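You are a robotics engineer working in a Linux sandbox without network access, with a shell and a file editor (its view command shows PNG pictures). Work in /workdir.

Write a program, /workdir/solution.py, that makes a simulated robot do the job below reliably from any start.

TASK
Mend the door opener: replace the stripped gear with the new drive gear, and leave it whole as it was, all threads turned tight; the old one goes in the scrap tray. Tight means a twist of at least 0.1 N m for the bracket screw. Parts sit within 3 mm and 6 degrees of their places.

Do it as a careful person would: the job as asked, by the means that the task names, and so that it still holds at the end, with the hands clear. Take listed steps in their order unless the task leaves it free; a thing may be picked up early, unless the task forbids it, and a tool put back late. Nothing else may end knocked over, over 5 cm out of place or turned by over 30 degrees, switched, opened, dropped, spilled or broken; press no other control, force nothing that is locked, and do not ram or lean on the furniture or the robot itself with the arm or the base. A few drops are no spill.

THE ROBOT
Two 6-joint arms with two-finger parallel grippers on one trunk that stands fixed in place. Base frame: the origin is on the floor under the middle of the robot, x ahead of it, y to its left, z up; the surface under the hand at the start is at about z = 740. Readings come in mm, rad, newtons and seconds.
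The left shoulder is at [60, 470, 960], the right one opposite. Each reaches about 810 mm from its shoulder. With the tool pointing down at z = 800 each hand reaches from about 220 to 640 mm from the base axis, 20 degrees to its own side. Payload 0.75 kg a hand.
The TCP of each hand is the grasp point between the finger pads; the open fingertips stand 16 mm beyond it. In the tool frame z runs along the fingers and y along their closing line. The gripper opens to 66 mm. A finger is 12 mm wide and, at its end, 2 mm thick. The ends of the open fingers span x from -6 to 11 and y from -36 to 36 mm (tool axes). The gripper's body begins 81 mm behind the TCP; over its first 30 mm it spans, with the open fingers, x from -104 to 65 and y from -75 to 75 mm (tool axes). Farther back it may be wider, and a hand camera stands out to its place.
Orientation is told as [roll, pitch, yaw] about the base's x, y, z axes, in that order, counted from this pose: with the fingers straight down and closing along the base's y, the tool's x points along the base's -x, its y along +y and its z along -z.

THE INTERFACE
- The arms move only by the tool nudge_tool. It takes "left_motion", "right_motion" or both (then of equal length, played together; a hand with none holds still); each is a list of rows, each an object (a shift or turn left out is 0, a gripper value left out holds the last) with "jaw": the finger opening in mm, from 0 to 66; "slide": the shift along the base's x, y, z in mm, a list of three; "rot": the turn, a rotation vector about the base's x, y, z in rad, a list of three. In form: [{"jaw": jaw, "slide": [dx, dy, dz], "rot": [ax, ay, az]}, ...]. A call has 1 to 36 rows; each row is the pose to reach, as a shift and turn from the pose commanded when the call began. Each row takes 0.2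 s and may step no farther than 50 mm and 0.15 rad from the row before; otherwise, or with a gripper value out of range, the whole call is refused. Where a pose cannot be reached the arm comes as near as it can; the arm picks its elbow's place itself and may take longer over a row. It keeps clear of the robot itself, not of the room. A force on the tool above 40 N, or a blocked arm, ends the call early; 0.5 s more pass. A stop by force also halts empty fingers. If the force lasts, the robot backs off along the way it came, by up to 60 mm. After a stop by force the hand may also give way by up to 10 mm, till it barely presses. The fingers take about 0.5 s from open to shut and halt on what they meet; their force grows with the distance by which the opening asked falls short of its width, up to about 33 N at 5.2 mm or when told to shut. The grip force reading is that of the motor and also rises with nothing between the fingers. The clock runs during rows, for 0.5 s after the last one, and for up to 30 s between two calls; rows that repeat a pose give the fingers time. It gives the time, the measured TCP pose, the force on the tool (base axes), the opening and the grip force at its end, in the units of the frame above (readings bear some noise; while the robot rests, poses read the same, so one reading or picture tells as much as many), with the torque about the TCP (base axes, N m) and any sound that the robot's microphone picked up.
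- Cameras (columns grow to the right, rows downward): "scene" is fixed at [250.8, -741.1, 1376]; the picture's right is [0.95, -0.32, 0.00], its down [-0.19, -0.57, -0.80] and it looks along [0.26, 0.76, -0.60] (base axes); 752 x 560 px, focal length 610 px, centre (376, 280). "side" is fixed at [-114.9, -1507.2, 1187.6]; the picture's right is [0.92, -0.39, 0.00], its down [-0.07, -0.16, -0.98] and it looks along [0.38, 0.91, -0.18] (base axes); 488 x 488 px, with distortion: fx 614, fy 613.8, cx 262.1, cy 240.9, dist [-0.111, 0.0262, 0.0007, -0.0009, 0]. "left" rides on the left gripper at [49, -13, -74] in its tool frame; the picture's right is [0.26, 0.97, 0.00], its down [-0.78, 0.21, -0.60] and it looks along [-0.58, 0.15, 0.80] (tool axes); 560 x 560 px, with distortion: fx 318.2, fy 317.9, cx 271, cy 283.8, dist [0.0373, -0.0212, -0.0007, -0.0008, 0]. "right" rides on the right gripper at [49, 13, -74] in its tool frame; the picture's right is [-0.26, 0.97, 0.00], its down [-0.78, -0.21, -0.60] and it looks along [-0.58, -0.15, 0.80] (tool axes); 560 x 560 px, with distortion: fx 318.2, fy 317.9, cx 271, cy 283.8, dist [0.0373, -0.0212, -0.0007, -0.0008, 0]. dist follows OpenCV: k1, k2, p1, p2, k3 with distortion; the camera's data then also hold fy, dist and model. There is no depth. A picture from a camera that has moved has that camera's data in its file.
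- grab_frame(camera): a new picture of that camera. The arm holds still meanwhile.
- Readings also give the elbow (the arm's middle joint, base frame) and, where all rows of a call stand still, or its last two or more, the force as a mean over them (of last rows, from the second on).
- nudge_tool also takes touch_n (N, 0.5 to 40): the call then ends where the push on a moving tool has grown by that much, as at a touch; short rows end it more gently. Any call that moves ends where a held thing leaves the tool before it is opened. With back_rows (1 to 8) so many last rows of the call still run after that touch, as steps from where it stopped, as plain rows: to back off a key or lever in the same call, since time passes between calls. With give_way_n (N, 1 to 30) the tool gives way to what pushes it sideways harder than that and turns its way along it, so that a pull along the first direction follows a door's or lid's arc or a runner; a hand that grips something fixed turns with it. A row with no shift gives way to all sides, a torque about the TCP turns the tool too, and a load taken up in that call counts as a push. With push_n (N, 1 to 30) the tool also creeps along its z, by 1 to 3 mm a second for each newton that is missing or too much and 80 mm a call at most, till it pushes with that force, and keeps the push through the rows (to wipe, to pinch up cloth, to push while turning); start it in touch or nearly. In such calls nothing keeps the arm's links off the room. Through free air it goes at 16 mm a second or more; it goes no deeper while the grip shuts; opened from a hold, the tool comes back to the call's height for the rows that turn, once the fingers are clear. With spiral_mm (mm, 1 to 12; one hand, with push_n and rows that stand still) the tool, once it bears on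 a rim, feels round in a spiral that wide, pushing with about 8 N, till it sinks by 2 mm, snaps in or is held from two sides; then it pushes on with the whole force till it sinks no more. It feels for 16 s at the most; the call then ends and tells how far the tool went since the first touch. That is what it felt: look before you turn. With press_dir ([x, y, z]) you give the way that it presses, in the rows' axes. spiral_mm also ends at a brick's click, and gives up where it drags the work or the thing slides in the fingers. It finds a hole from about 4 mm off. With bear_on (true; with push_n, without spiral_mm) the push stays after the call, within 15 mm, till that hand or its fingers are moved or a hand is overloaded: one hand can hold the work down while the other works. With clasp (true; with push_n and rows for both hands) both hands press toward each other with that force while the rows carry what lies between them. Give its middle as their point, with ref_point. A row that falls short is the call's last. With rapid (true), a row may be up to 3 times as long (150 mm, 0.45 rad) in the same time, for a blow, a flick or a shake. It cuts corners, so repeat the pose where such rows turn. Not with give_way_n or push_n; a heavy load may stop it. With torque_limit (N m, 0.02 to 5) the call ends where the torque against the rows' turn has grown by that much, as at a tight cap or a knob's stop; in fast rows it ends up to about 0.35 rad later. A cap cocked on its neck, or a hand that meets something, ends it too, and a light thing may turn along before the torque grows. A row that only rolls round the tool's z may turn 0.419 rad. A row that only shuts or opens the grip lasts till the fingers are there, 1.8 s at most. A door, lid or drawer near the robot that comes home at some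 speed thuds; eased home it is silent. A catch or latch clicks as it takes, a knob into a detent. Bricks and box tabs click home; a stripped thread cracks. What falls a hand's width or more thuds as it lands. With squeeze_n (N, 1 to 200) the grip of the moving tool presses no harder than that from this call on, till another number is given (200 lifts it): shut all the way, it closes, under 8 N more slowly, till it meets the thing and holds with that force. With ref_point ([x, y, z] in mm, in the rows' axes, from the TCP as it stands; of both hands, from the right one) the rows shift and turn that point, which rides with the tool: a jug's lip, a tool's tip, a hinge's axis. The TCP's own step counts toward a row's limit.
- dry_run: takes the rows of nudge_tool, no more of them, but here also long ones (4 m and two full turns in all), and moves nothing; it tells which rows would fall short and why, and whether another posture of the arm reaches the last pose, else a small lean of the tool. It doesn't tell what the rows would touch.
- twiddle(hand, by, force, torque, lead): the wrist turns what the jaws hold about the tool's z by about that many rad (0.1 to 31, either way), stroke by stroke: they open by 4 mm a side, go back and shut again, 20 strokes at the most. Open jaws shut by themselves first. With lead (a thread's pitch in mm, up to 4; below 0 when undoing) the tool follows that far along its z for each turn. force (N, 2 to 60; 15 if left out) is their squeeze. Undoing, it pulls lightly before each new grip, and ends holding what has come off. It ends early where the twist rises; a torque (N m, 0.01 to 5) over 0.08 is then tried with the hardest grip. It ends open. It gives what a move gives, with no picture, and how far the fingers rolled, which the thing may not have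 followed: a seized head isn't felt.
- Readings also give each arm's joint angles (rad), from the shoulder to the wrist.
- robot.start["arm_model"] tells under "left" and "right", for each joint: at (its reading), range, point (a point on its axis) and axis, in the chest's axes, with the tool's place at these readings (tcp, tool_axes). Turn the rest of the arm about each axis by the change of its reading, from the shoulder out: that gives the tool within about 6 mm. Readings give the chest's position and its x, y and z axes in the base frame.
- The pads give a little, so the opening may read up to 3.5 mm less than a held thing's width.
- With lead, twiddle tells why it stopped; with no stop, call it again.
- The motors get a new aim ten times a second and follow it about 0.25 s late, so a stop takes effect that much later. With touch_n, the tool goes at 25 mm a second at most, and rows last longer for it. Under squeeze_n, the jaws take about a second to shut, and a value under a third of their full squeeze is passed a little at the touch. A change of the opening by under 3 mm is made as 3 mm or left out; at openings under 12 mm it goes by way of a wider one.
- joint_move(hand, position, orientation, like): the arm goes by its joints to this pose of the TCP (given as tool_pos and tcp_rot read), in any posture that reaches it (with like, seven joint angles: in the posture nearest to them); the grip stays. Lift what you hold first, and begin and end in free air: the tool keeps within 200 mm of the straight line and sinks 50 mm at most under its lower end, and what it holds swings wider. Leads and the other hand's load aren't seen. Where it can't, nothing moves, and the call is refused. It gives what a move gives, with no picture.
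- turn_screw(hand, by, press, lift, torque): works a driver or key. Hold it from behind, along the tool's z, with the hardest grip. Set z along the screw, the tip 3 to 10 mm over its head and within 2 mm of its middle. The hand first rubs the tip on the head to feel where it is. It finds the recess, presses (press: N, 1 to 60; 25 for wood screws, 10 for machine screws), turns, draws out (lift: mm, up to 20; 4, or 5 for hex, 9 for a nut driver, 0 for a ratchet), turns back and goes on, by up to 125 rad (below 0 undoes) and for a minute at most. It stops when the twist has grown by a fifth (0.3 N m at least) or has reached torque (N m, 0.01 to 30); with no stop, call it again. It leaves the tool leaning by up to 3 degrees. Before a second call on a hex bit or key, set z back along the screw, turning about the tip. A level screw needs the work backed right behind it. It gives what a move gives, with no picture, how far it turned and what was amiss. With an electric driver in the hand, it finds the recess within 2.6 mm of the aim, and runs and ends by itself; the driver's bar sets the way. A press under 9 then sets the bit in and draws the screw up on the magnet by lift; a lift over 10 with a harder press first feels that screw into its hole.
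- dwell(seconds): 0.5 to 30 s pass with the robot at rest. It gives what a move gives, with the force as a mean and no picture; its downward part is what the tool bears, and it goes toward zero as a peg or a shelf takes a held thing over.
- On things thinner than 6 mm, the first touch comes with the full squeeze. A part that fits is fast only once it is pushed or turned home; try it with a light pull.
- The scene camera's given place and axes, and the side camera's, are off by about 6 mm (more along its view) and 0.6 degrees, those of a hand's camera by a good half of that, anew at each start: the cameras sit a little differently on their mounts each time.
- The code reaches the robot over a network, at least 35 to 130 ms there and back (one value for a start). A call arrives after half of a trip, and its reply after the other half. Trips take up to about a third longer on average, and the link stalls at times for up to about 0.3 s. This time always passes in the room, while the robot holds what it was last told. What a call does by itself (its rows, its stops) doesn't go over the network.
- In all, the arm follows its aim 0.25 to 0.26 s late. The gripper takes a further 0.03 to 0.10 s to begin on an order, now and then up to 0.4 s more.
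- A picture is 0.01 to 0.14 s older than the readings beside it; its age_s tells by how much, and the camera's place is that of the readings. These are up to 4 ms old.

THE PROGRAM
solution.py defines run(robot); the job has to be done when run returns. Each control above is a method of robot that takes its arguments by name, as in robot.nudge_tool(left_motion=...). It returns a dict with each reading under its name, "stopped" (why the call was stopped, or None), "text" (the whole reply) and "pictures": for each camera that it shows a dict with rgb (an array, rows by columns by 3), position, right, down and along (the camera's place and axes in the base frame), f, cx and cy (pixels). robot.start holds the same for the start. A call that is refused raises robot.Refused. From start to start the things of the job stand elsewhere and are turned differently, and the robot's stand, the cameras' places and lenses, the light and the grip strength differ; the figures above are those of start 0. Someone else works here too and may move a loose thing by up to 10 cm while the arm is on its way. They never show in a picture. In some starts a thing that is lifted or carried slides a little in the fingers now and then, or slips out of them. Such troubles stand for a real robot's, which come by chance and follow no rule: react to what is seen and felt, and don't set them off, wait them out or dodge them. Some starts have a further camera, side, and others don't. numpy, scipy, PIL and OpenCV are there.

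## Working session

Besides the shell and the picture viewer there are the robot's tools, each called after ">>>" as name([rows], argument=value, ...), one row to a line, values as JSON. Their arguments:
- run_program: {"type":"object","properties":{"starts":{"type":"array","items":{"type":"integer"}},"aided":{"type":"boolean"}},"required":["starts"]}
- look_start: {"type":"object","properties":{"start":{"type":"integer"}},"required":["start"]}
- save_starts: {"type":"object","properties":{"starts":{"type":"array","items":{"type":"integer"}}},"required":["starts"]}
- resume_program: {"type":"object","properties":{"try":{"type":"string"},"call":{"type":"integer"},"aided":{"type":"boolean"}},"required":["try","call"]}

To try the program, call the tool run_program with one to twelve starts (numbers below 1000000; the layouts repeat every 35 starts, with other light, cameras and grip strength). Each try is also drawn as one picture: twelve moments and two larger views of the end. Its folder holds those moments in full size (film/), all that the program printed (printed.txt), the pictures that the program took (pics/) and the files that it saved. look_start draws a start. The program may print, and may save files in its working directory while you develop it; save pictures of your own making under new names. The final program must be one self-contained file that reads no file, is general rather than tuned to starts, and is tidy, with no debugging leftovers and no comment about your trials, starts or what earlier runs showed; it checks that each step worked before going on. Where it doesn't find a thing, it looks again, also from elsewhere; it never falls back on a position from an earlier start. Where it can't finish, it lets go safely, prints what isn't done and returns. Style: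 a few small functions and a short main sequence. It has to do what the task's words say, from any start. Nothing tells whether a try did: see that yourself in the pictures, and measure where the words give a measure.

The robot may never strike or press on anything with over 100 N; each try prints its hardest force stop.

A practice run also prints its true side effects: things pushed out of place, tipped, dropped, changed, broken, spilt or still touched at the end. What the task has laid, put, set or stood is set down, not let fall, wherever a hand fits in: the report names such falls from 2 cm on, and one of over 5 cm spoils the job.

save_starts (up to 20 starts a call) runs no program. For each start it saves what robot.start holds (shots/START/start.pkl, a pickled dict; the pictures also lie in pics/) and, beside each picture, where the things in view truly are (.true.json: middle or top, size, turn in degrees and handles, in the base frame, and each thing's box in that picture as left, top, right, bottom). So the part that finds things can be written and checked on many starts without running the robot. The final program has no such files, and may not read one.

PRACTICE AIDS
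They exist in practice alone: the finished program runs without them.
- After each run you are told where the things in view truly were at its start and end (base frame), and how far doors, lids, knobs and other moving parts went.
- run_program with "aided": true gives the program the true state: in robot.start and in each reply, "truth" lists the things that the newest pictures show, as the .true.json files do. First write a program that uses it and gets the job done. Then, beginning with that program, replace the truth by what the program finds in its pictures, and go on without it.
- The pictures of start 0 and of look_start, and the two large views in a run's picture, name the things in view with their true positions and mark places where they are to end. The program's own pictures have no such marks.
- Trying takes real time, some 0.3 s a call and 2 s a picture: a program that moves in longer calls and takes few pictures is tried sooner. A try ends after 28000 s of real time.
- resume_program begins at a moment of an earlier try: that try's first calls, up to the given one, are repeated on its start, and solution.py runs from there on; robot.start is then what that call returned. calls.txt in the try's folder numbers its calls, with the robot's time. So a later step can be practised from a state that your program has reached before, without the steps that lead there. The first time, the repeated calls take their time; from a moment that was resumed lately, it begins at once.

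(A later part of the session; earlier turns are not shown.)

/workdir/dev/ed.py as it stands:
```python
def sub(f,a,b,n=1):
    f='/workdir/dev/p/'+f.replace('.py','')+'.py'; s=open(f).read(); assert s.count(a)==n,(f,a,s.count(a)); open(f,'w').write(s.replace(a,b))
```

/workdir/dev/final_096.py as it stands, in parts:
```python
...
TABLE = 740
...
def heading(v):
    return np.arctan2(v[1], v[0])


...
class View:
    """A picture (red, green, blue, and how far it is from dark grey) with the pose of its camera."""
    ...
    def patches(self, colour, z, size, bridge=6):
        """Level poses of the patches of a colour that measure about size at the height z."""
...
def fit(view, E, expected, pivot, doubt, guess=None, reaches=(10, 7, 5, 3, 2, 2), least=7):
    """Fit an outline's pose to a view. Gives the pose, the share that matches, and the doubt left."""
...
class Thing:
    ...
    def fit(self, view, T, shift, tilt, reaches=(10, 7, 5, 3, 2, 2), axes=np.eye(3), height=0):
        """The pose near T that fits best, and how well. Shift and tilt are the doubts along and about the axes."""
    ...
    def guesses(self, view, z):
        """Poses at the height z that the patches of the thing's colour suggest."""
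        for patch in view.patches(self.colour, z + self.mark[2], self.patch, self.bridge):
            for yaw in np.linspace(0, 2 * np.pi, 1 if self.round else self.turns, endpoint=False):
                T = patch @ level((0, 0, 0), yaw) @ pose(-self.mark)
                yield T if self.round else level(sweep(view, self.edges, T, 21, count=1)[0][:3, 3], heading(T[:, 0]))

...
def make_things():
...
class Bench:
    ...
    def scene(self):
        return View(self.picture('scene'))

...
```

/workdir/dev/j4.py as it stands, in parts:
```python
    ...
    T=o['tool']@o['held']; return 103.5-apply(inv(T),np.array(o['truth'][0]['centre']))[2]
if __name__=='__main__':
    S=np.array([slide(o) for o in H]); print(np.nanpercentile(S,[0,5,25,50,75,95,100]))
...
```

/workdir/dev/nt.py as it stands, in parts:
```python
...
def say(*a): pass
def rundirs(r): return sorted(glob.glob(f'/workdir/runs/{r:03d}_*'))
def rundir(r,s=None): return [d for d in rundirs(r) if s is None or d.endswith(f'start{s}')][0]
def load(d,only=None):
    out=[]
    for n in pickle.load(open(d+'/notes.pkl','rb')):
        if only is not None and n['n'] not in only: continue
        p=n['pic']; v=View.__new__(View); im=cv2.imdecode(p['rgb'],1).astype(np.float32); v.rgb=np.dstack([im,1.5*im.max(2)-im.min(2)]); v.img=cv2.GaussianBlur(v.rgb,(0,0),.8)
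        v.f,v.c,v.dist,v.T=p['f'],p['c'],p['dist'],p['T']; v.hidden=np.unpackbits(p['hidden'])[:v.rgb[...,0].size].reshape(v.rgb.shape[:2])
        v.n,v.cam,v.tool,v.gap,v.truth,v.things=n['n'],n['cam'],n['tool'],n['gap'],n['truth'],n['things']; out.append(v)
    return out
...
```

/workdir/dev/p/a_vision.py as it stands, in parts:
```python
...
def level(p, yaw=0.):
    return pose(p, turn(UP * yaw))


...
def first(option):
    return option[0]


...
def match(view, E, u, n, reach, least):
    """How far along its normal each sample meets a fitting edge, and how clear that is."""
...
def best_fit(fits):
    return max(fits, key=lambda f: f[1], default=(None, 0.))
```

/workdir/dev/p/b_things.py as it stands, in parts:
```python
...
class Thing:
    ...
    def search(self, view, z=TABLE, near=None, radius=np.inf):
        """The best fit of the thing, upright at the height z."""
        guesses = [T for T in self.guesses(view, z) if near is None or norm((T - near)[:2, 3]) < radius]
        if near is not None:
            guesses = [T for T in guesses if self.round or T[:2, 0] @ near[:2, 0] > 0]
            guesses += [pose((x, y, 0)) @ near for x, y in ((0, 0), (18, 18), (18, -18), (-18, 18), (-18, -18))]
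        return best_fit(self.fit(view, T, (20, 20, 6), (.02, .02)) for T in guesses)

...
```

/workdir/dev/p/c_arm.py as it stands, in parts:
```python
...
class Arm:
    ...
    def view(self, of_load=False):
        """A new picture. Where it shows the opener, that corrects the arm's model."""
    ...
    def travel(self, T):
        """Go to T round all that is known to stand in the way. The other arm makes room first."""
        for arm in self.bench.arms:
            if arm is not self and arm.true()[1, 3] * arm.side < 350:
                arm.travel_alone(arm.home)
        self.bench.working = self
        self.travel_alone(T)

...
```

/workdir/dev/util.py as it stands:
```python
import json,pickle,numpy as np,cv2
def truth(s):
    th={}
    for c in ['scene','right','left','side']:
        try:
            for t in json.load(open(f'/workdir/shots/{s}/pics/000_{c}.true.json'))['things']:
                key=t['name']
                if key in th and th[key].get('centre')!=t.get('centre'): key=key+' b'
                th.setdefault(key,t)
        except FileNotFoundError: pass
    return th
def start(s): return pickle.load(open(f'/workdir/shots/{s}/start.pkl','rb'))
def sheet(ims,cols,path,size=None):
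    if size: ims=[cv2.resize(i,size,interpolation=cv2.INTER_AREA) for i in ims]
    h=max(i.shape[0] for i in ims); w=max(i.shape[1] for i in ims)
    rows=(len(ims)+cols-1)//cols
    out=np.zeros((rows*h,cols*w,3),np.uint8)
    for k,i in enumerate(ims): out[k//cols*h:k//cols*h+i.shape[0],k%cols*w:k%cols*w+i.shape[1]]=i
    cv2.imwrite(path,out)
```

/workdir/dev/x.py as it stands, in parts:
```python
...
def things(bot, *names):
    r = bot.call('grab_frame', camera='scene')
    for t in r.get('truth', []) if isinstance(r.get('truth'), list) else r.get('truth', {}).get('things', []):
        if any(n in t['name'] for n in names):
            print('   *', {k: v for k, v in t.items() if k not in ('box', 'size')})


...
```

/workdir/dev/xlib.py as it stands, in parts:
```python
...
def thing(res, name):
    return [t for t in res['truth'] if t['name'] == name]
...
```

```bash
cd /workdir; ls runs/097_start1019/pics | tail -40 | tr '\n' ' '; echo; ls runs/097_start1013/pics | tail -60 | tr '\n' ' '; cat dev/v2.py | head -30; cat dev/mp.py
```

```text
824_right.json 824_right.png 826_scene.json 826_scene.png 830_right.json 830_right.png 835_right.json 835_right.png 837_scene.json 837_scene.png 841_right.json 841_right.png 846_right.json 846_right.png 848_scene.json 848_scene.png 852_right.json 852_right.png 857_right.json 857_right.png 859_scene.json 859_scene.png 863_right.json 863_right.png 868_right.json 868_right.png 870_scene.json 870_scene.png 874_right.json 874_right.png 879_right.json 879_right.png 881_scene.json 881_scene.png 885_right.json 885_right.png 890_right.json 890_right.png 892_scene.json 892_scene.png 
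460_left.json 460_left.png 468_right.json 468_right.png 485_right.json 485_right.png 488_right.json 488_right.png 492_right.json 492_right.png 513_right.json 513_right.png 516_right.json 516_right.png 519_right.json 519_right.png 522_right.json 522_right.png 532_right.json 532_right.png 541_left.json 541_left.png 559_left.json 559_left.png 564_left.json 564_left.png 567_left.json 567_left.png 598_left.json 598_left.png 607_left.json 607_left.png 622_left.json 622_left.png 644_left.json 644_left.png 651_left.json 651_left.png 656_left.json 656_left.png 659_left.json 659_left.png 662_left.json 662_left.png 665_left.json 665_left.png 668_left.json 668_left.png 671_left.json 671_left.png 676_left.json 676_left.png 680_left.json 680_left.png 696_left.json 696_left.png 698_left.json 698_left.png 703_left.json 703_left.png """v2.py run:start:call ... whole pictures with all known outlines"""
from nt import *
ims=[]; th=make_things(); cache={}
for a in sys.argv[1:]:
    r,s,n=map(int,a.split(':')); d=rundir(r,s)
    cache[d]=load(d,range(n,n+12))
    v=[v for v in cache[d] if v.n>=n][0]; im=bgr(v)
    for k,(T,held) in v.things.items():
        if T is None and held is not None and v.tool is not None: T=v.tool@held
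        if T is not None and th[k].edges is not None: draw(v,th[k].edges[::2],T,im,(0,255,0) if k!='opener' else (255,255,0))
    ims.append(label(cv2.resize(im,(480,480*im.shape[0]//im.shape[1]),interpolation=cv2.INTER_AREA),f'{s}:{v.n}'))
sheet(ims,min(len(ims),4),'/workdir/dev/a.png')
"""mp.py [last=N] [from=RUN:START:STEP|cCALL] [x=extra] [final] [only=0,1,2] [drop=STEP,ROWMIN,ROWMAX,SEED,ZMIN]"""
import zlib,sys,pickle,base64,glob,re
o=dict(a.split('=') if '=' in a else (a,1) for a in sys.argv[1:]); state=None
src='\n\n'.join(open(f).read().rstrip('\n')+'\n' for f in sorted(glob.glob('/workdir/dev/p/[a-y]_*.py')))
if 'final' in o:
    src=''.join(l for l in src.splitlines(True) if not l.rstrip().endswith('#D'))+'\n\n'+open('/workdir/dev/p/z_run.py').read()
else:
    if 'from' in o:
        r,st,k=o['from'].split(':'); d=glob.glob(f'/workdir/runs/{int(r):03d}_start{st}')[0]
        n,s=[(n,s) for n,s in pickle.load(open(d+'/states.pkl','rb')).items() if (n==int(k[1:]) if k[0]=='c' else pickle.loads(zlib.decompress(s))[0]==int(k))][0]
        state=base64.b64encode(s if k[0]!='c' and 'step' not in o else zlib.compress(pickle.dumps((int(o.get('step',-1)),*pickle.loads(zlib.decompress(s))[1:])))).decode(); print('resume',d.split('/')[-1],'call',n)
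    if 'x' in o: src+='\n\n'+open(f"/workdir/dev/{o['x']}.py").read()
    src+=open('/workdir/dev/p/harness.py').read()+f"\nSTATE = {state!r}\nLAST = {o.get('last',99)}\nONLY = [{o.get('only','')}]\nDROP = [{o.get('drop','')}]\n"
open(o.get('out','/workdir/solution.py'),'w').write(src); compile(src,'s','exec')
```

```bash
cd /workdir/dev; cat > pp.py <<'EOF'
"""pp.py run start n1 n2 ... : sheet of a final run's pictures"""
import sys,glob,cv2,numpy as np
r,s=map(int,sys.argv[1:3]); d=f'/workdir/runs/{r:03d}_start{s}/pics/'
ims=[]
for n in sys.argv[3:]:
    f=glob.glob(d+f'{int(n):03d}_*.png')[0]; im=cv2.imread(f); im=cv2.resize(im,(480*im.shape[1]//im.shape[0],480))[:, :480] if im.shape[0]==im.shape[1] else cv2.copyMakeBorder(cv2.resize(im,(480,357)),0,123,0,0,0)
    im=np.ascontiguousarray(im); cv2.putText(im,f.split('/')[-1],(5,20),0,.6,(0,255,255),2); ims.append(im)
w=min(4,len(ims)) if len(ims)!=6 else 3
while len(ims)%w: ims.append(0*ims[0])
cv2.imwrite('/workdir/dev/a.png',np.vstack([np.hstack(ims[i:i+w]) for i in range(0,len(ims),w)]))
EOF
python3 pp.py 97 1019 824 826 835 890
```

```text
(no output)
```

View /workdir/dev/a.png

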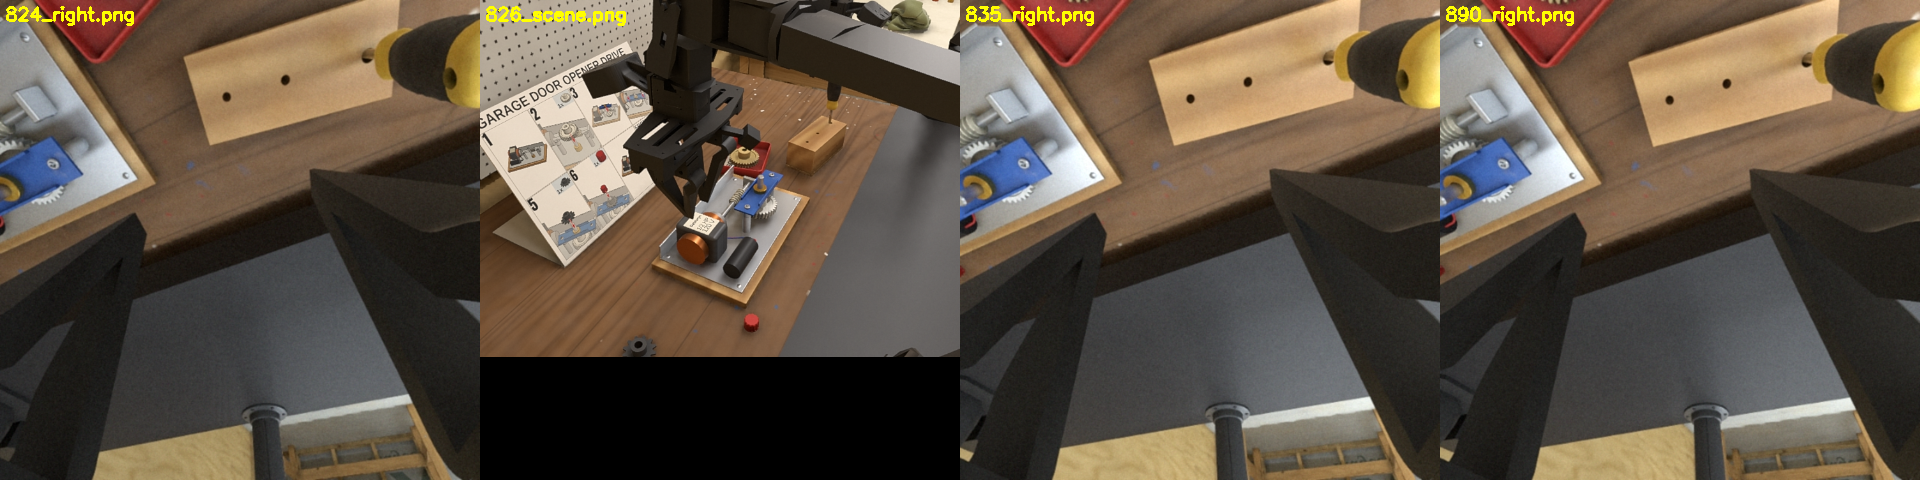

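```bash
cd /workdir/dev; ls ../runs/097_start1019/pics | head -24 | tr '\n' ' '; cat ../runs/097_start1019/pics/826_scene.json; echo; cat > q1.py <<'EOF'
import sys,json,glob,cv2,numpy as np
sys.path.insert(0,'/workdir/dev')
from final_096 import *
np.set_printoptions(precision=2,suppress=True)
def pic(r,s,n,cam=''):
    f=glob.glob(f'/workdir/runs/{r:03d}_start{s}/pics/{n:03d}_{cam}*.png')[0]
    d=json.load(open(f[:-4]+'.json')); d['rgb']=cv2.imread(f)[...,::-1]; return d
if __name__=='__main__':
  th=make_things(); b=th['block']
  for f in sorted(glob.glob('/workdir/runs/097_start1019/pics/*scene.png')):
    n=int(f.split('/')[-1][:3]); v=View(pic(97,1019,n,'scene'))
    print(n,[p[:2,3] for p in v.patches(yellow,TABLE+197,(34,34))])
    R=sorted([(g,T) for G in b.guesses(v,TABLE) for T,g in [b.fit(v,G,(20,20,6),(.02,.02))]],key=lambda x:-x[0])[:4]
    for g,T in R: print('   ',round(g,2),T[:3,3],round(np.degrees(heading(T[:,0]))))
EOF
python3 q1.py
```

```text
000_left.json 000_left.png 000_right.json 000_right.png 000_scene.json 000_scene.png 000_side.json 000_side.png 006_left.json 006_left.png 012_right.json 012_right.png 014_scene.json 014_scene.png 018_left.json 018_left.png 023_right.json 023_right.png 030_left.json 030_left.png 051_left.json 051_left.png 062_left.json 062_left.png {"position": [88.0, 722.9, 1371.1], "right": [-0.8802, -0.4746, 0.0], "down": [-0.2791, 0.5177, -0.8088], "along": [0.3839, -0.7119, -0.5881], "f": 716.2, "cx": 376.0, "cy": 280.0, "age_s": 0.096}
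0 [array([ 289.59, -142.35])]
    0.77 [ 327.2  -208.71  756.1 ] 170
    0.77 [ 326.25 -205.83  757.76] 170
    0.3 [350.14 -86.12 760.78] -14
    0.28 [ 376.81 -161.76  763.54] -101
14 [array([ 289.86, -141.19])]
    0.78 [ 325.34 -202.83  759.47] 170
    0.35 [ 313.88 -201.11  758.62] 159
    0.33 [ 313.57 -206.84  758.32] -177
    0.32 [ 268.03 -152.1   762.26] 89
826 [array([ 290.03, -142.16])]
    0.77 [ 326.39 -205.84  757.72] 170
    0.35 [ 313.64 -206.95  758.19] -178
    0.34 [ 313.1  -201.01  758.37] 158
    0.32 [ 267.94 -152.32  762.16] 89
837 [array([ 290.03, -142.16])]
    0.77 [ 326.38 -205.76  757.76] 170
    0.34 [ 313.08 -201.14  758.42] 158
    0.31 [ 313.28 -207.    758.3 ] -177
    0.3 [ 267.87 -152.74  762.11] 89
848 [array([ 290.19, -143.14])]
    0.77 [ 326.4  -205.79  757.74] 170
    0.35 [ 313.11 -201.31  758.21] 158
    0.32 [ 369.19 -143.62  728.89] -94
    0.32 [ 268.03 -158.13  760.58] 91
859 [array([ 290.03, -142.16])]
    0.77 [ 326.37 -205.72  757.79] 170
    0.34 [ 313.04 -201.    758.37] 158
    0.32 [ 267.97 -152.23  762.2 ] 89
    0.31 [ 368.83 -142.89  729.41] -94
870 [array([ 290.03, -142.16])]
    0.77 [ 326.38 -205.69  757.79] 170
    0.33 [ 313.05 -206.89  758.3 ] -177
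    0.33 [ 312.84 -200.99  758.4 ] 158
    0.31 [ 369.82 -138.89  728.3 ] -96
881 [array([ 290.19, -143.14])]
    0.77 [ 326.42 -205.86  757.69] 170
    0.34 [ 313.52 -207.17  758.12] -177
    0.34 [ 312.97 -201.11  758.3 ] 158
    0.32 [ 368.86 -143.12  729.36] -94
892 [array([ 290.18, -142.26])]
    0.78 [ 325.43 -202.43  759.64] 170
    0.35 [ 313.26 -206.91  758.28] -177
    0.34 [ 312.93 -200.79  758.57] 158
    0.3 [ 267.9  -151.73  762.37] 89
```

```bash
cd /workdir/dev; python3 pp.py 97 1013 607 622 644 651 656 662 676 680
```

```text
(no output)
```

View /workdir/dev/a.png

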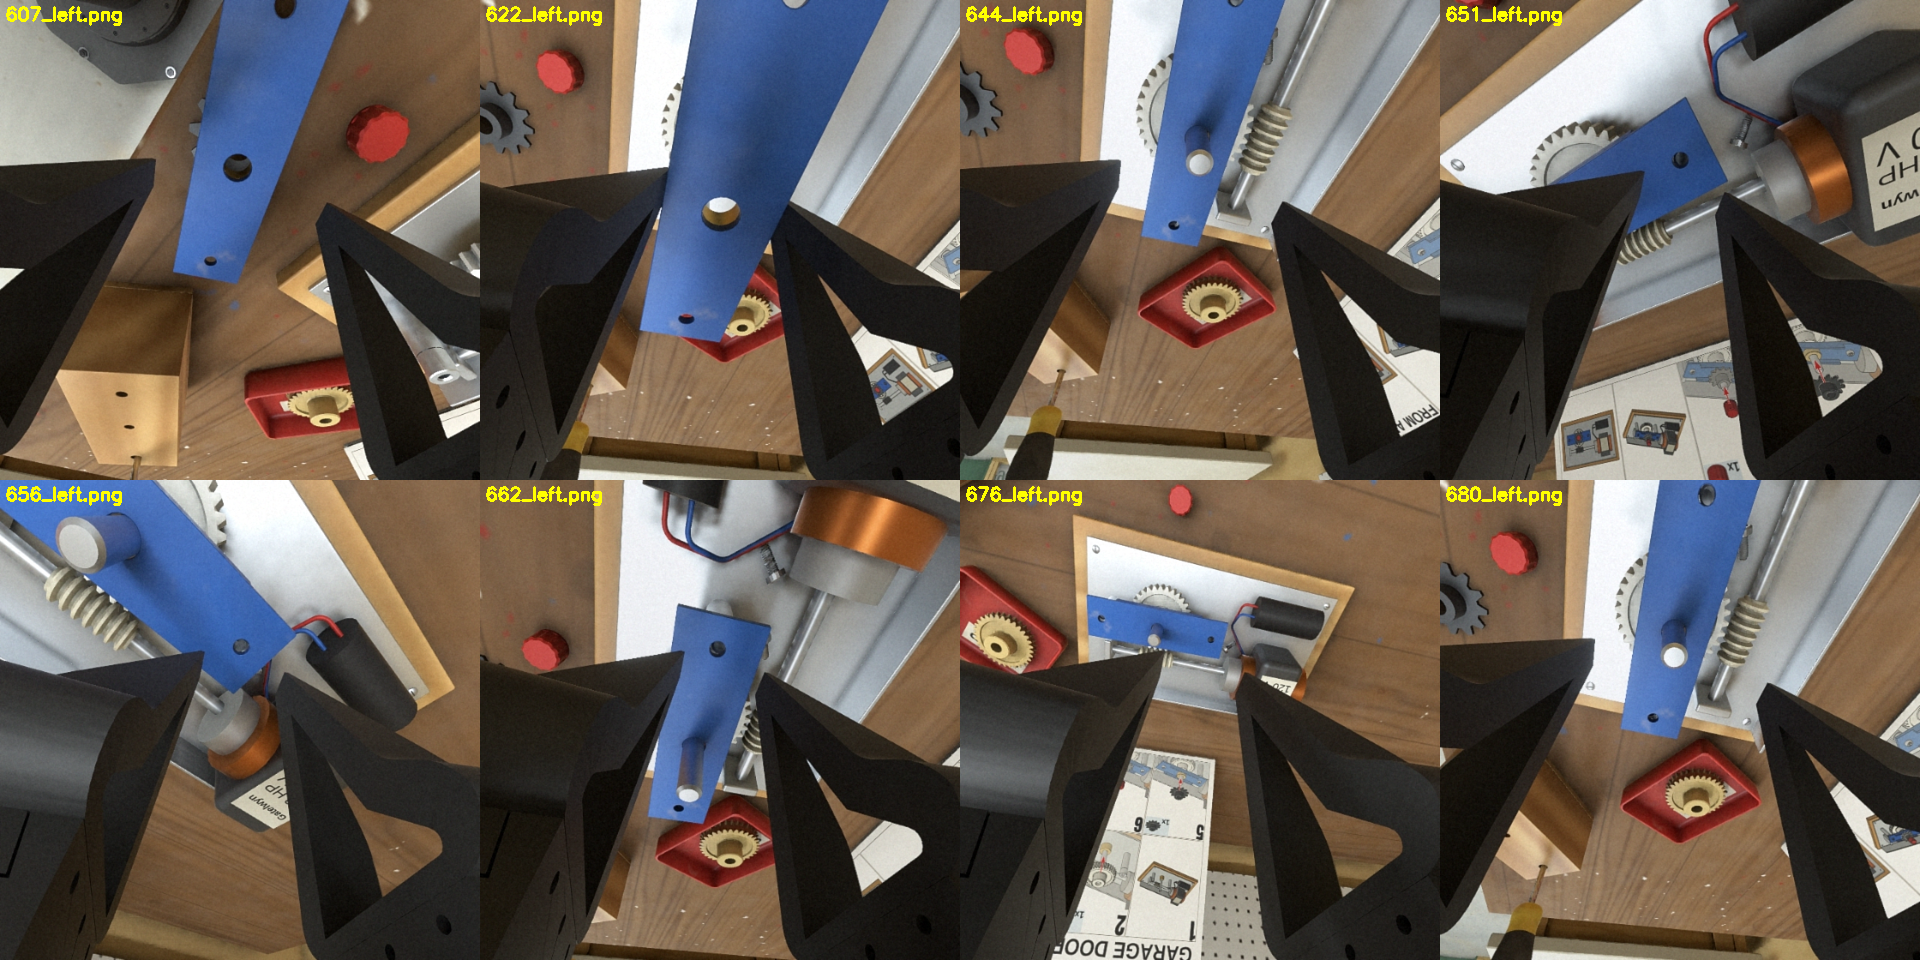

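```bash
cd /workdir/dev; ls ../runs/097_start1013/pics | grep png | sed -n 40,90p | tr '\n' ' '; python3 - <<'EOF'
import glob,json
for f in sorted(glob.glob('/workdir/runs/097_start1013/pics/*.json')):
    n=int(f.split('/')[-1][:3])
    if 350<n<490: print(f.split('/')[-1], json.load(open(f))['position'])
EOF
```

```text
410_left.png 414_left.png 417_left.png 422_left.png 449_left.png 452_left.png 460_left.png 468_right.png 485_right.png 488_right.png 492_right.png 513_right.png 516_right.png 519_right.png 522_right.png 532_right.png 541_left.png 559_left.png 564_left.png 567_left.png 598_left.png 607_left.png 622_left.png 644_left.png 651_left.png 656_left.png 659_left.png 662_left.png 665_left.png 668_left.png 671_left.png 676_left.png 680_left.png 696_left.png 698_left.png 703_left.png 363_right.json [454.5, -57.6, 925.2]
366_right.json [401.6, 19.2, 934.9]
373_left.json [431.3, 103.1, 958.3]
397_left.json [432.7, 103.1, 971.4]
399_left.json [432.7, 103.1, 971.2]
401_scene.json [220.0, -645.3, 1382.7]
404_left.json [215.4, 122.6, 1129.5]
407_left.json [364.8, 89.7, 1098.1]
410_left.json [347.1, 74.7, 1102.2]
414_left.json [467.0, 133.9, 959.1]
417_left.json [346.6, 74.5, 1103.2]
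422_left.json [471.3, 138.2, 952.9]
449_left.json [304.0, 125.3, 870.1]
452_left.json [243.3, 67.7, 861.2]
460_left.json [248.6, 61.2, 880.5]
468_right.json [391.5, 5.5, 934.9]
485_right.json [393.6, 4.6, 965.9]
488_right.json [295.4, -33.1, 1104.5]
```

```bash
cd /workdir/dev; python3 pp.py 97 1013 373 397 399 404 407 414 449 452 && python3 -c "
import cv2; a=cv2.imread('a.png'); cv2.imwrite('a.png',cv2.resize(a,None,fx=.75,fy=.75,interpolation=cv2.INTER_AREA))"; sed -n 335,375p ../runs/097_start1013/calls.txt | tr '\n' ';'
```

```text
335 539.3 s nudge_tool;336 541.3 s nudge_tool;337 543.3 s nudge_tool;338 545.3 s nudge_tool;339 549.1 s nudge_tool;340 551.1 s nudge_tool;341 553.1 s nudge_tool;342 555.1 s nudge_tool;343 557.1 s nudge_tool;344 559.1 s nudge_tool;345 562.9 s nudge_tool;346 565.0 s nudge_tool;347 565.8 s joint_move;348 567.0 s nudge_tool;349 568.8 s nudge_tool;350 570.2 s nudge_tool;351 572.0 s nudge_tool;352 573.0 s dwell;353 573.1 s grab_frame;354 574.4 s dwell;355 574.5 s grab_frame;356 575.8 s dwell;357 575.9 s grab_frame;358 580.2 s nudge_tool;359 581.3 s dwell;360 581.4 s grab_frame;361 585.4 s nudge_tool;362 586.5 s dwell;363 586.6 s grab_frame;364 588.1 s nudge_tool;365 589.2 s dwell;366 589.3 s grab_frame;367 590.4 s nudge_tool;368 594.2 s nudge_tool;369 595.3 s dwell;370 595.4 s grab_frame;371 599.5 s nudge_tool;372 600.5 s dwell;373 600.6 s grab_frame;374 601.8 s nudge_tool;375 605.6 s nudge_tool;
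```

View /workdir/dev/a.png

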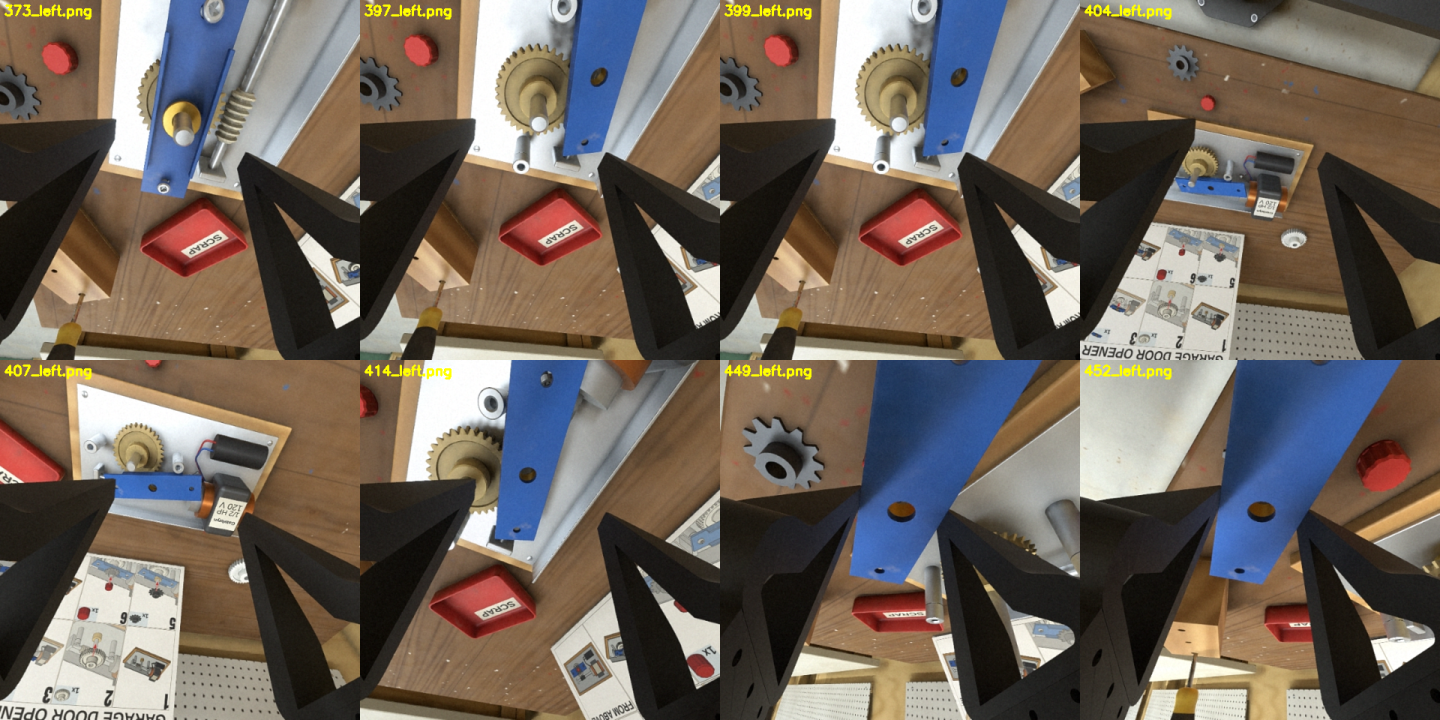

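```bash
cd /workdir/dev; cat p/harness.py | sed -n 1,140p | cut -c1-200; grep -n -A22 "^def sight_driver" p/h_driver.py; cat nt.py
```

```text
# ---- development harness
import zlib, base64, pickle, traceback, time
np.set_printoptions(precision=2, suppress=True, linewidth=220)
DEV = {}


def say(*a):
    a = ['%4d %5.0f' % (DEV['n'], DEV['bench'].now['clock']), *[('%.2f' % x if isinstance(x, float) else x) for x in a]]
    print(*a, file=open('say.txt', 'a'))
    if str(a[1]).startswith(('## end', '## FAIL')):
        print(*a)


def tell(bench, *names):
    """truth as the newest reply has it"""
    for t in DEV.get('truth', []):
        if any(n in t['name'] for n in names):
            say('   *', t['name'], t.get('centre'), t.get('yaw'), t.get('tilt'))


def run(robot):
    import copy
    states, log, notes = {}, [], []
    DEV['n'] = 0

    def keep(step):
        b = DEV['bench']
        robot_, b.robot = b.robot, None
        now, b.now = b.now, {k: v for k, v in b.now.items() if k not in ('pictures', 'truth', 'text', 'arm_model')}
        if step >= 0 or DEV['n'] not in states:
            states[DEV['n']] = zlib.compress(pickle.dumps((step, DEV['n'], dump(b))))
        b.robot, b.now = robot_, now

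    def dump(b):
        things = {k: {a: getattr(t, a) for a in ('T', 'held', 'grip', 'places', 'misses', 'fell', 'askew', 'collar') if hasattr(t, a)} for k, t in b.things.items()}
        arms = [{k: v for k, v in a.__dict__.items() if k not in ('bench', 'load', 'picture')} for a in b.arms]
        loads = [[k for k, t in b.things.items() if t is a.load] for a in b.arms]
        return things, arms, loads, np.packbits(b.table), b.now

    plain = Bench.call

    def call(self, name, **kw):
        keep(-1)
        DEV['n'] += 1
        reply = plain(self, name, **kw)
        if 'truth' in reply:
            DEV['truth'] = reply['truth']
        log.append((DEV['n'], name, kw, {k: v for k, v in reply.items() if k != 'pictures'}))
        return reply

    def note(self, arm, view):
        pic = dict(rgb=cv2.imencode('.png', view.rgb[..., :3].astype(np.uint8))[1], f=view.f, c=view.c, dist=view.dist, T=view.T,
                   hidden=np.packbits(view.hidden))
        notes.append(dict(n=DEV['n'], cam=arm.name if arm else 'scene', pic=pic, tool=arm.true() if arm else None,
                          gap=arm.get('finger_gap') if arm else None, truth=DEV.get('truth'),
                          things={k: (t.T, t.held) for k, t in self.things.items()}))
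    Bench.call, Bench.note = call, note
    plain_send = Arm.send
    rng = np.random.default_rng([int(abs(robot.start['left_tool_pos'][0]) * 10), int(abs(robot.start['right_tool_pos'][1]) * 10), DROP[3] if DROP else 0])
    DEV['rows'] = rng.integers(DROP[1], DROP[2]) if DROP else 1e9

    def send(self, steps, jaw=None, **options):
        if self.load and DROP and DEV.get('step') == DROP[0] and DEV['rows'] >= 0 and self.true()[2, 3] > DROP[4]:
            k = DEV['rows']
            DEV['rows'] -= len(steps)
            if DEV['rows'] < 0:
                steps = (list(steps) + [steps[-1]] * 3)[:k + 3]
                rows = [dict(slide=d[:3].tolist(), rot=d[3:].tolist(), **({'jaw': self.load.width + 4} if i >= k else {})) for i, d in enumerate(steps)]
                self.bench.call('nudge_tool', **{self.name + '_motion': rows})
                self.bench.call('nudge_tool', **{self.name + '_motion': [dict(jaw=0)] * 3})
                self.sync()
                self.bench.picture('scene')
                say('DROPPED', self.load.name, 'at', self.true()[:3, 3] - self.bench.opener.T[:3, 3], [(t['name'], (t['centre'] - self.bench.opener.T[:3, 3]).round(), t.get('tilt')) for t in DEV.get('
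                self.bench.scene()
                return False
        return plain_send(self, steps, jaw, **options)
    Arm.send = send
    first = 0
    if STATE:
        first, DEV['n'], (things, arms, loads, table, now) = pickle.loads(zlib.decompress(base64.b64decode(STATE)))
        init, Arm.__init__ = Arm.__init__, lambda self, bench, name: None
        bench = Bench(robot)
        for k, d in things.items():
            bench.things[k].__dict__.update(d)
        for a, d, load in zip(bench.arms, arms, loads):
            a.__dict__.update(d, bench=bench, load=bench.things[load[0]] if load else None)
        bench.table = np.unpackbits(table)[:bench.table.size].reshape(bench.table.shape).astype(bool)
        if 'left_tool_pos' not in bench.now:
            bench.now = now
    else:
        bench = Bench(robot)
    DEV['bench'] = bench
    k = first
    try:
        steps = plan(bench)
        for k, (text, action, *args) in enumerate(steps):
            if 0 <= first <= k < LAST and (not ONLY or k in ONLY):
                DEV['step'] = k
                keep(k)
                say('##', k, text)
                t0 = time.process_time()
                attempt(bench, action, *args)
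        k = min(LAST, len(steps))
        if first >= 0: keep(k)
        say('## end', k, 'cpu', time.process_time())
        if 'extra' in globals():
            extra(bench)
    except Exception:
        print(traceback.format_exc().splitlines()[-1]); say(traceback.format_exc())
        say('## FAILED in', k)
    finally:
        pickle.dump(log, open('log.pkl', 'wb'))
        pickle.dump(notes, open('notes.pkl', 'wb'))
        pickle.dump(states, open('states.pkl', 'wb'))
6:def sight_driver(arm):
7-    """Look down on the block and note its place. Gives the screwdriver's axis if it stands there as expected."""
8-    block, driver = arm.bench.block, arm.bench.driver
9-    was = block.T
10-    arm.travel(arm.within_reach(was @ HOLSTER @ pose((0, 25, 260), pointing(0))))
11-    view = arm.view()
12-    T, good = block.search(view, TABLE, block.T, 130)
13-    say('block', gap_to(block.T, T)[:3], good); tell(arm.bench, 'screw block', 'screwdriver')  #D
14-    if good > .5:
15-        block.T = flat(T)
16-    else:
17-        arm.bench.find(block)
18-    driver.T = block.T @ HOLSTER
19-    ends = [P[:3, 3] - driver.T[:3, 3] for P in view.patches(yellow, driver.T[2, 3] + 195, (34, 34))]
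20-    axis = min(ends, key=norm, default=np.full(3, 99))
21-    say('driver', axis)  #D
22-    if good < .5 or norm((block.T - was)[:2, 3]) > 25 or norm(axis[:2]) > 18:
23-        raise Missed('the screwdriver was not seen standing in its block')
24-    return axis
25-
26-
27-def take_driver(bench):
28-    """Draw the screwdriver out of its block, with the hand tilted against it. Gives the arm."""
import pickle,glob,sys
exec(''.join(open(f).read()+'\n' for f in sorted(glob.glob('/workdir/dev/p/[a-y]_*.py'))))
from util import sheet,truth,start
np.set_printoptions(precision=2,suppress=True,linewidth=220)
def say(*a): pass
def rundirs(r): return sorted(glob.glob(f'/workdir/runs/{r:03d}_*'))
def rundir(r,s=None): return [d for d in rundirs(r) if s is None or d.endswith(f'start{s}')][0]
def load(d,only=None):
    out=[]
    for n in pickle.load(open(d+'/notes.pkl','rb')):
        if only is not None and n['n'] not in only: continue
        p=n['pic']; v=View.__new__(View); im=cv2.imdecode(p['rgb'],1).astype(np.float32); v.rgb=np.dstack([im,1.5*im.max(2)-im.min(2)]); v.img=cv2.GaussianBlur(v.rgb,(0,0),.8)
        v.f,v.c,v.dist,v.T=p['f'],p['c'],p['dist'],p['T']; v.hidden=np.unpackbits(p['hidden'])[:v.rgb[...,0].size].reshape(v.rgb.shape[:2])
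        v.n,v.cam,v.tool,v.gap,v.truth,v.things=n['n'],n['cam'],n['tool'],n['gap'],n['truth'],n['things']; out.append(v)
    return out
def bgr(v): return v.rgb.astype(np.uint8)[...,2::-1].copy()
def draw(v,E,T,im=None,col=(0,255,0),k=1):
    im=bgr(v) if im is None else im
    for u in lay(v,E,T)[1]: cv2.circle(im,tuple(((u+.5)*k).astype(int).clip(-9999,9999)),1,col,-1)
    return im
def label(im,t): cv2.putText(im,str(t),(4,18),0,.6,(255,0,255),2); return im
def top(v,c,z,half,px=400,step=10):
    g=np.linspace(-half,half,px); X,Y=np.meshgrid(g,-g); P=np.stack([X+c[0],Y+c[1],0*X+z],-1); u=v.project(P).astype(np.float32)
    im=cv2.remap(v.rgb,u[...,0],u[...,1],cv2.INTER_CUBIC).clip(0,255).astype(np.uint8)[...,2::-1].copy()
    for a in np.arange(-(half//step)*step,half,step):
        for b in np.arange(-(half//step)*step,half,step):
            cv2.circle(im,(int((a+half)/2/half*(px-1)+.5),int((b+half)/2/half*(px-1)+.5)),2 if a==0 or b==0 else 1,(0,255,0),-1)
    return im
import zlib
def benches(d):
    """per call: a bench with its state"""
    for n,s in sorted(pickle.load(open(d+'/states.pkl','rb')).items()):
        _,_,(things,arms,loads,table,now)=pickle.loads(zlib.decompress(s))
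        b=Bench.__new__(Bench); b.things=make_things(); b.__dict__.update(b.things); b.now=now; b.arms=[]
        for k,dd in things.items(): b.things[k].__dict__.update(dd)
        for dd,l in zip(arms,loads):
            a=Arm.__new__(Arm); a.__dict__.update(dd,bench=b,load=b.things[l[0]] if l else None); b.arms.append(a)
        b.left,b.right=b.arms; b.table=np.unpackbits(table)[:MAP[...,0].size].reshape(MAP.shape[:2]).astype(bool)
        yield n,b
```

```bash
cd /workdir/dev; cat > q2.py <<'EOF'
from nt import *
import re,time
from multiprocessing import Pool
def one(d):
    ns=[int(l.split()[0]) for l in open(d+'/say.txt') if re.match(r'\s*\d+\s+\d+ block ',l)]
    out=[]; b=make_things()['block']
    for v in load(d,set(ns)):
        T=v.things['block'][0]
        g=[b.search(v,TABLE,T@level((0,0,0),a),130) for a in (0,np.pi)]
        out.append((d[-12:],v.n,round(g[0][1],2),round(g[1][1],2)))
    return out
if __name__=='__main__':
    with Pool(3) as p: R=sum(p.map(one,sum((rundirs(r) for r in (83,87,92,93,95)),[]),1),[])
    A=np.array([r[2:] for r in R]); print(len(A),A.min(0),np.median(A,0),A.max(0))
    for r in sorted(R,key=lambda r:r[2]-r[3])[:8]: print(r)
EOF
time OMP_NUM_THREADS=1 python3 q2.py
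```

```text
183 [0.27 0.24] [0.87 0.62] [0.92 0.7 ]
('092_start422', 777, np.float64(0.34), np.float64(0.37))
('083_start402', 865, np.float64(0.29), np.float64(0.29))
('083_start402', 876, np.float64(0.27), np.float64(0.27))
('083_start397', 861, np.float64(0.38), np.float64(0.37))
('092_start422', 870, np.float64(0.57), np.float64(0.54))
('095_start452', 884, np.float64(0.47), np.float64(0.44))
('083_start402', 825, np.float64(0.45), np.float64(0.42))
('095_start452', 943, np.float64(0.53), np.float64(0.5))
real	0m43.851s
user	1m22.893s
sys	0m1.904s
```

```bash
cd /workdir/dev; python3 v2.py 92:422:777 83:402:865 83:397:861 95:452:884; for a in "092 422" "083 402" "083 397" "095 452"; do set -- $a; grep -h " block \[\|driver \[" ../runs/$1_start$2/say.txt | tr '\n' ';' | cut -c1-600; echo; done
```

```text
  20    39 find screwdriver block [ 359.66 -206.08  751.81] 0.77; 777  1222 block [13.21 10.46  1.64] 0.34; 777  1222    * cross screwdriver [332.0, -287.0, 848.0] -124.00 86; 777  1222    * screw block [346.0, -225.0, 775.0] -106.00 0; 783  1233 find screwdriver block [ 363.84 -226.37  739.44] 0.86; 783  1233 driver [99 99 99]; 790  1246 block [ 1.55  0.14 -1.07] 0.90; 790  1246    * cross screwdriver [332.0, -287.0, 848.0] -124.00 86; 790  1246    * screw block [346.0, -225.0, 775.0] -106.00 0; 790  1246 driver [  3.98   0.24 195.  ]; 801  1270    * cross screwdriver [446.0, -13.0, 940.0] -5

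  19    38 find screwdriver block [ 388.6  -264.76  737.11] 0.64;  22    45 find screwdriver block [ 388.54 -264.75  740.26] 0.93; 747  1260 block [-2.89  3.39  0.49] 0.88; 747  1260    * cross screwdriver [362.0, -322.0, 848.0] -135.00 86; 747  1260    * screw block [388.0, -264.0, 775.0] -117.00 0; 747  1260 driver [  4.82  -1.3  195.  ]; 761  1286    * cross screwdriver [402.0, -3.0, 937.0] -90.00 88; 788  1323    * cross screwdriver [404.0, -3.0, 942.0] -80.00 86; 825  1378    * cross screwdriver [324.0, -338.0, 941.0] -112.00 86; 825  1378 block [ 5.03 -0.22  1.09] 0.45; 831  1383    * cr

  19    35 find screwdriver block [ 348.93 -210.64  731.57] 1.00;  19    35 find screwdriver block [ 348.65 -210.43  731.75] 1.00; 712  1169 block [ 6.16 -6.44  0.24] 0.90; 712  1169    * cross screwdriver [341.0, -289.0, 848.0] -120.00 86; 712  1169    * screw block [352.0, -227.0, 775.0] -102.00 0; 712  1169 driver [  4.17  -0.19 195.  ]; 723  1191    * cross screwdriver [356.0, -4.0, 930.0] -64.00 88; 855  1372 block [ 3.37 25.92 18.38] 0.29; 861  1377 block [ 2.91 20.64 19.31] 0.47; 892  1443 block [ -6.98 -28.79 -14.84] 0.52; 910  1475 block [-7.11  0.53 -5.86] 0.87; 910  1475    * cross 

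  19    37 find screwdriver block [ 330.6  -189.49  718.36] 0.36;  22    44 find screwdriver block [ 356.07 -172.3   739.55] 0.85; 808  1359 block [-0.72 -0.35 -0.59] 0.90; 808  1359    * cross screwdriver [349.0, -235.0, 848.0] -121.00 86; 808  1359    * screw block [360.0, -173.0, 775.0] -103.00 0; 808  1359 driver [  4.77  -0.03 195.  ]; 820  1384    * cross screwdriver [449.0, -6.0, 942.0] -69.00 87; 843  1418    * cross screwdriver [446.0, -8.0, 941.0] 104.00 91; 884  1484    * cross screwdriver [322.0, -258.0, 942.0] -98.00 86; 884  1484 block [-0.39 -0.6  -0.2 ] 0.47; 900  1513 block [ 
```

View /workdir/dev/a.png

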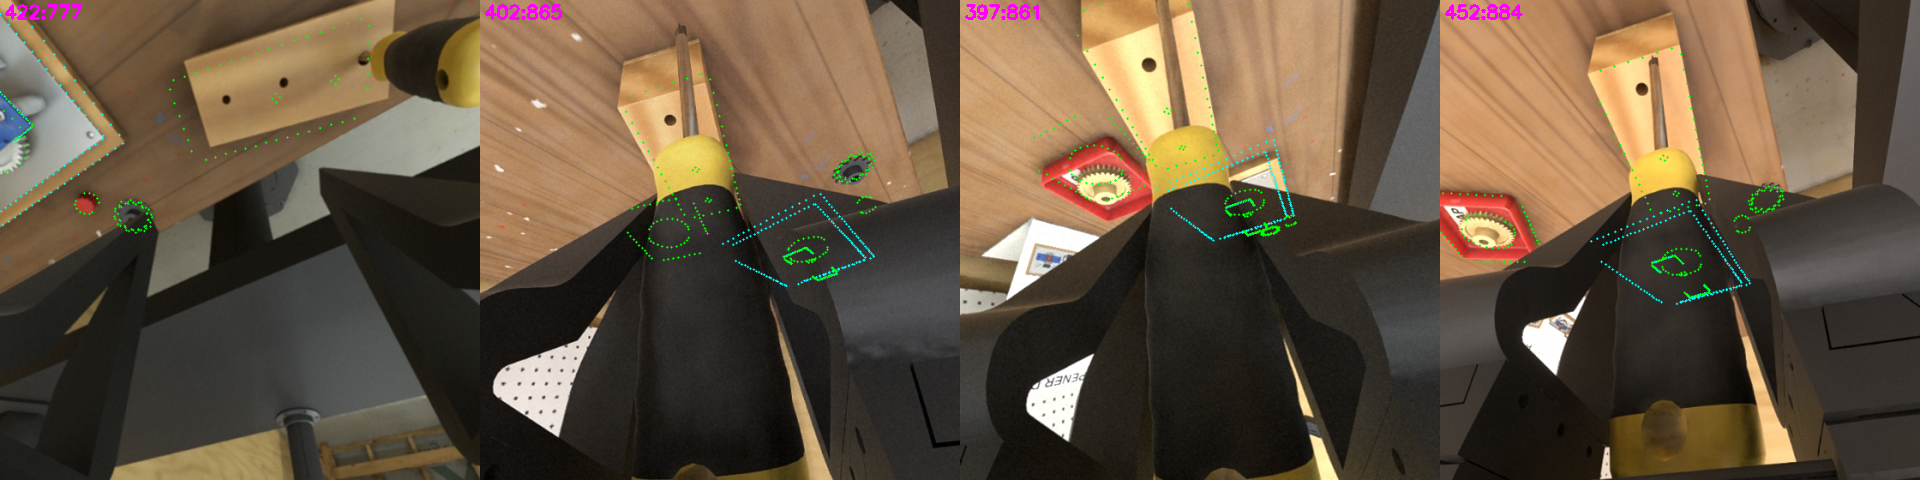

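```bash
cd /workdir/dev; cat util.py | head -30; cat > q3.py <<'EOF'
from nt import *
import json
from multiprocessing import Pool
def one(d):
    N=[v for v in load(d,set(range(0,26)))]
    tr=[t for v in N for t in v.truth or [] if t['name']=='screw block']
    if not tr: return []
    t=tr[0]; yaw=np.radians(t['yaw']+90); out=[]; b=make_things()['block']
    for v in N:
        T,g=b.search(v,TABLE)
        if T is None or g<.45: continue
        F,h=b.fit(v,T@level((0,0,0),np.pi),(20,20,6),(.02,.02))
        right=T[:2,0]@[np.cos(yaw),np.sin(yaw)]>0
        out.append((d[-12:],v.n,v.cam,bool(right),round(float(g),2),round(float(h),2),round(float(norm(T[:2,3]-t['centre'][:2])))))
    return out
if __name__=='__main__':
    with Pool(3) as p: R=sum(p.map(one,sum((rundirs(r) for r in (79,80,81,82,83,87,92,93,95)),[]),1),[])
    print(len(R)); print('wrong'); [print(r) for r in R if not r[3]]
    print('right, least margin'); [print(r) for r in sorted([r for r in R if r[3]],key=lambda r:r[4]-r[5])[:12]]
EOF
time OMP_NUM_THREADS=1 python3 q3.py
```

```text
import json,pickle,numpy as np,cv2
def truth(s):
    th={}
    for c in ['scene','right','left','side']:
        try:
            for t in json.load(open(f'/workdir/shots/{s}/pics/000_{c}.true.json'))['things']:
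                key=t['name']
                if key in th and th[key].get('centre')!=t.get('centre'): key=key+' b'
                th.setdefault(key,t)
        except FileNotFoundError: pass
    return th
def start(s): return pickle.load(open(f'/workdir/shots/{s}/start.pkl','rb'))
def sheet(ims,cols,path,size=None):
    if size: ims=[cv2.resize(i,size,interpolation=cv2.INTER_AREA) for i in ims]
    h=max(i.shape[0] for i in ims); w=max(i.shape[1] for i in ims)
    rows=(len(ims)+cols-1)//cols
    out=np.zeros((rows*h,cols*w,3),np.uint8)
    for k,i in enumerate(ims): out[k//cols*h:k//cols*h+i.shape[0],k%cols*w:k%cols*w+i.shape[1]]=i
    cv2.imwrite(path,out)
98
wrong
('083_start403', 12, 'scene', False, 0.5, 0.54, 42)
('083_start403', 14, 'scene', False, 0.49, 0.58, 42)
('087_start411', 12, 'scene', False, 0.63, 0.96, 65)
('087_start411', 24, 'scene', False, 0.62, 0.95, 66)
right, least margin
('082_start387', 12, 'scene', True, 0.5, 0.55, 65)
('093_start431', 12, 'scene', True, 0.83, 0.74, 7)
('079_start358', 12, 'scene', True, 0.59, 0.49, 14)
('087_start415', 12, 'scene', True, 0.86, 0.72, 5)
('093_start442', 13, 'scene', True, 0.5, 0.36, 7)
('079_start360', 21, 'scene', True, 0.56, 0.41, 3)
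('080_start364', 21, 'scene', True, 0.6, 0.44, 29)
('080_start370', 12, 'scene', True, 0.88, 0.72, 26)
('095_start451', 12, 'scene', True, 0.88, 0.71, 26)
('092_start426', 12, 'scene', True, 0.96, 0.78, 4)
('079_start350', 21, 'scene', True, 0.84, 0.65, 9)
('082_start392', 12, 'scene', True, 0.95, 0.76, 8)
real	0m47.257s
user	1m27.924s
sys	0m3.651s
```

```bash
cd /workdir/dev; grep -n -A14 "def lookouts" p/d_bench.py; cat > e41.py <<'EOF'
from ed import sub
sub('b_things', """        return best_fit(self.fit(view, T, (20, 20, 6), (.02, .02)) for T in guesses)
""", """        fits = [self.fit(view, T, (20, 20, 6), (.02, .02)) for T in guesses]
        if fits and self.ends_alike:
            fits.append(self.fit(view, best_fit(fits)[0] @ level((0, 0, 0), np.pi), (20, 20, 6), (.02, .02)))
        return best_fit(fits)
""")
sub('b_things', """    detail, standoff, T, held, misses, fell, askew = None, 15, None, None, 0, False, False
""", """    detail, standoff, ends_alike = None, 15, False
    T, held, misses, searches, fell, askew = None, None, 0, 0, False, False
""")
sub('b_things', "turns=24, grain=1, sure=.7, shown=.9),", "turns=24, grain=1, sure=.7, shown=.9, ends_alike=True),")
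sub('d_bench', '''        """Pictures from ever more places, those nearest to the thing's last place first."""
        yield self.scene()
''', '''        """Pictures from ever more places, those nearest to the thing's last place first.

        Each new search for a thing turns to the scene camera later, so that one picture cannot mislead it for good.
        """
        thing.searches += 1
''')
sub('d_bench', """        for arm, T in places:
            arm.travel(T)
            yield arm.view()
            yield self.scene()
""", """        for count, (arm, T) in enumerate(places, 1):
            if count >= min(thing.searches, 4):
                yield self.scene()
            arm.travel(T)
            yield arm.view()
""")
EOF
PYTHONPATH=. python3 e41.py; python3 mp.py; cat > q4.py <<'EOF'
from nt import *
import json
def pic(r,s,n,cam=''):
    f=glob.glob(f'/workdir/runs/{r:03d}_start{s}/pics/{n:03d}_{cam}*.png')[0]
    d=json.load(open(f[:-4]+'.json')); d['rgb']=cv2.imread(f)[...,::-1]; return d
b=make_things()['block']
for n in (0,14,826):
    T,g=b.search(View(pic(97,1019,n,'scene'))); print(T[:3,3],np.degrees(heading(T[:,0])),g)
for v in load(rundir(92,422),set(range(24))):
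    T,g=b.search(v)
    if T is not None: print(v.n,v.cam,T[:3,3],np.degrees(heading(T[:,0])),g)
EOF
python3 q4.py
```

```text
67:    def lookouts(self, thing):
68-        """Pictures from ever more places, those nearest to the thing's last place first."""
69-        yield self.scene()
70-        places = [(arm, pose((x, y * arm.side, 1050), pointing(0, tilt)))
71-                  for y in (260, 130, 400) for arm in self.arms[::-1] for x, tilt in ((270, 0), (350, .4))]
72-        if thing.T is not None:
73-            places.sort(key=lambda place: abs(place[1][1, 3] - thing.T[1, 3]))
74-        for arm, T in places:
75-            arm.travel(T)
76-            yield arm.view()
77-            yield self.scene()
78-
79-    def past_opener(self, view):
80-        """The view less all that the opener hides."""
81-        for box in self.opener.boxes if self.opener.T is not None else ():
[ 327.37 -209.18  755.84] -9.689566864455225 1.0
[ 325.79 -204.44  758.5 ] -9.592073232293771 1.0
[ 326.68 -206.84  757.14] -9.580431914118591 1.0
```

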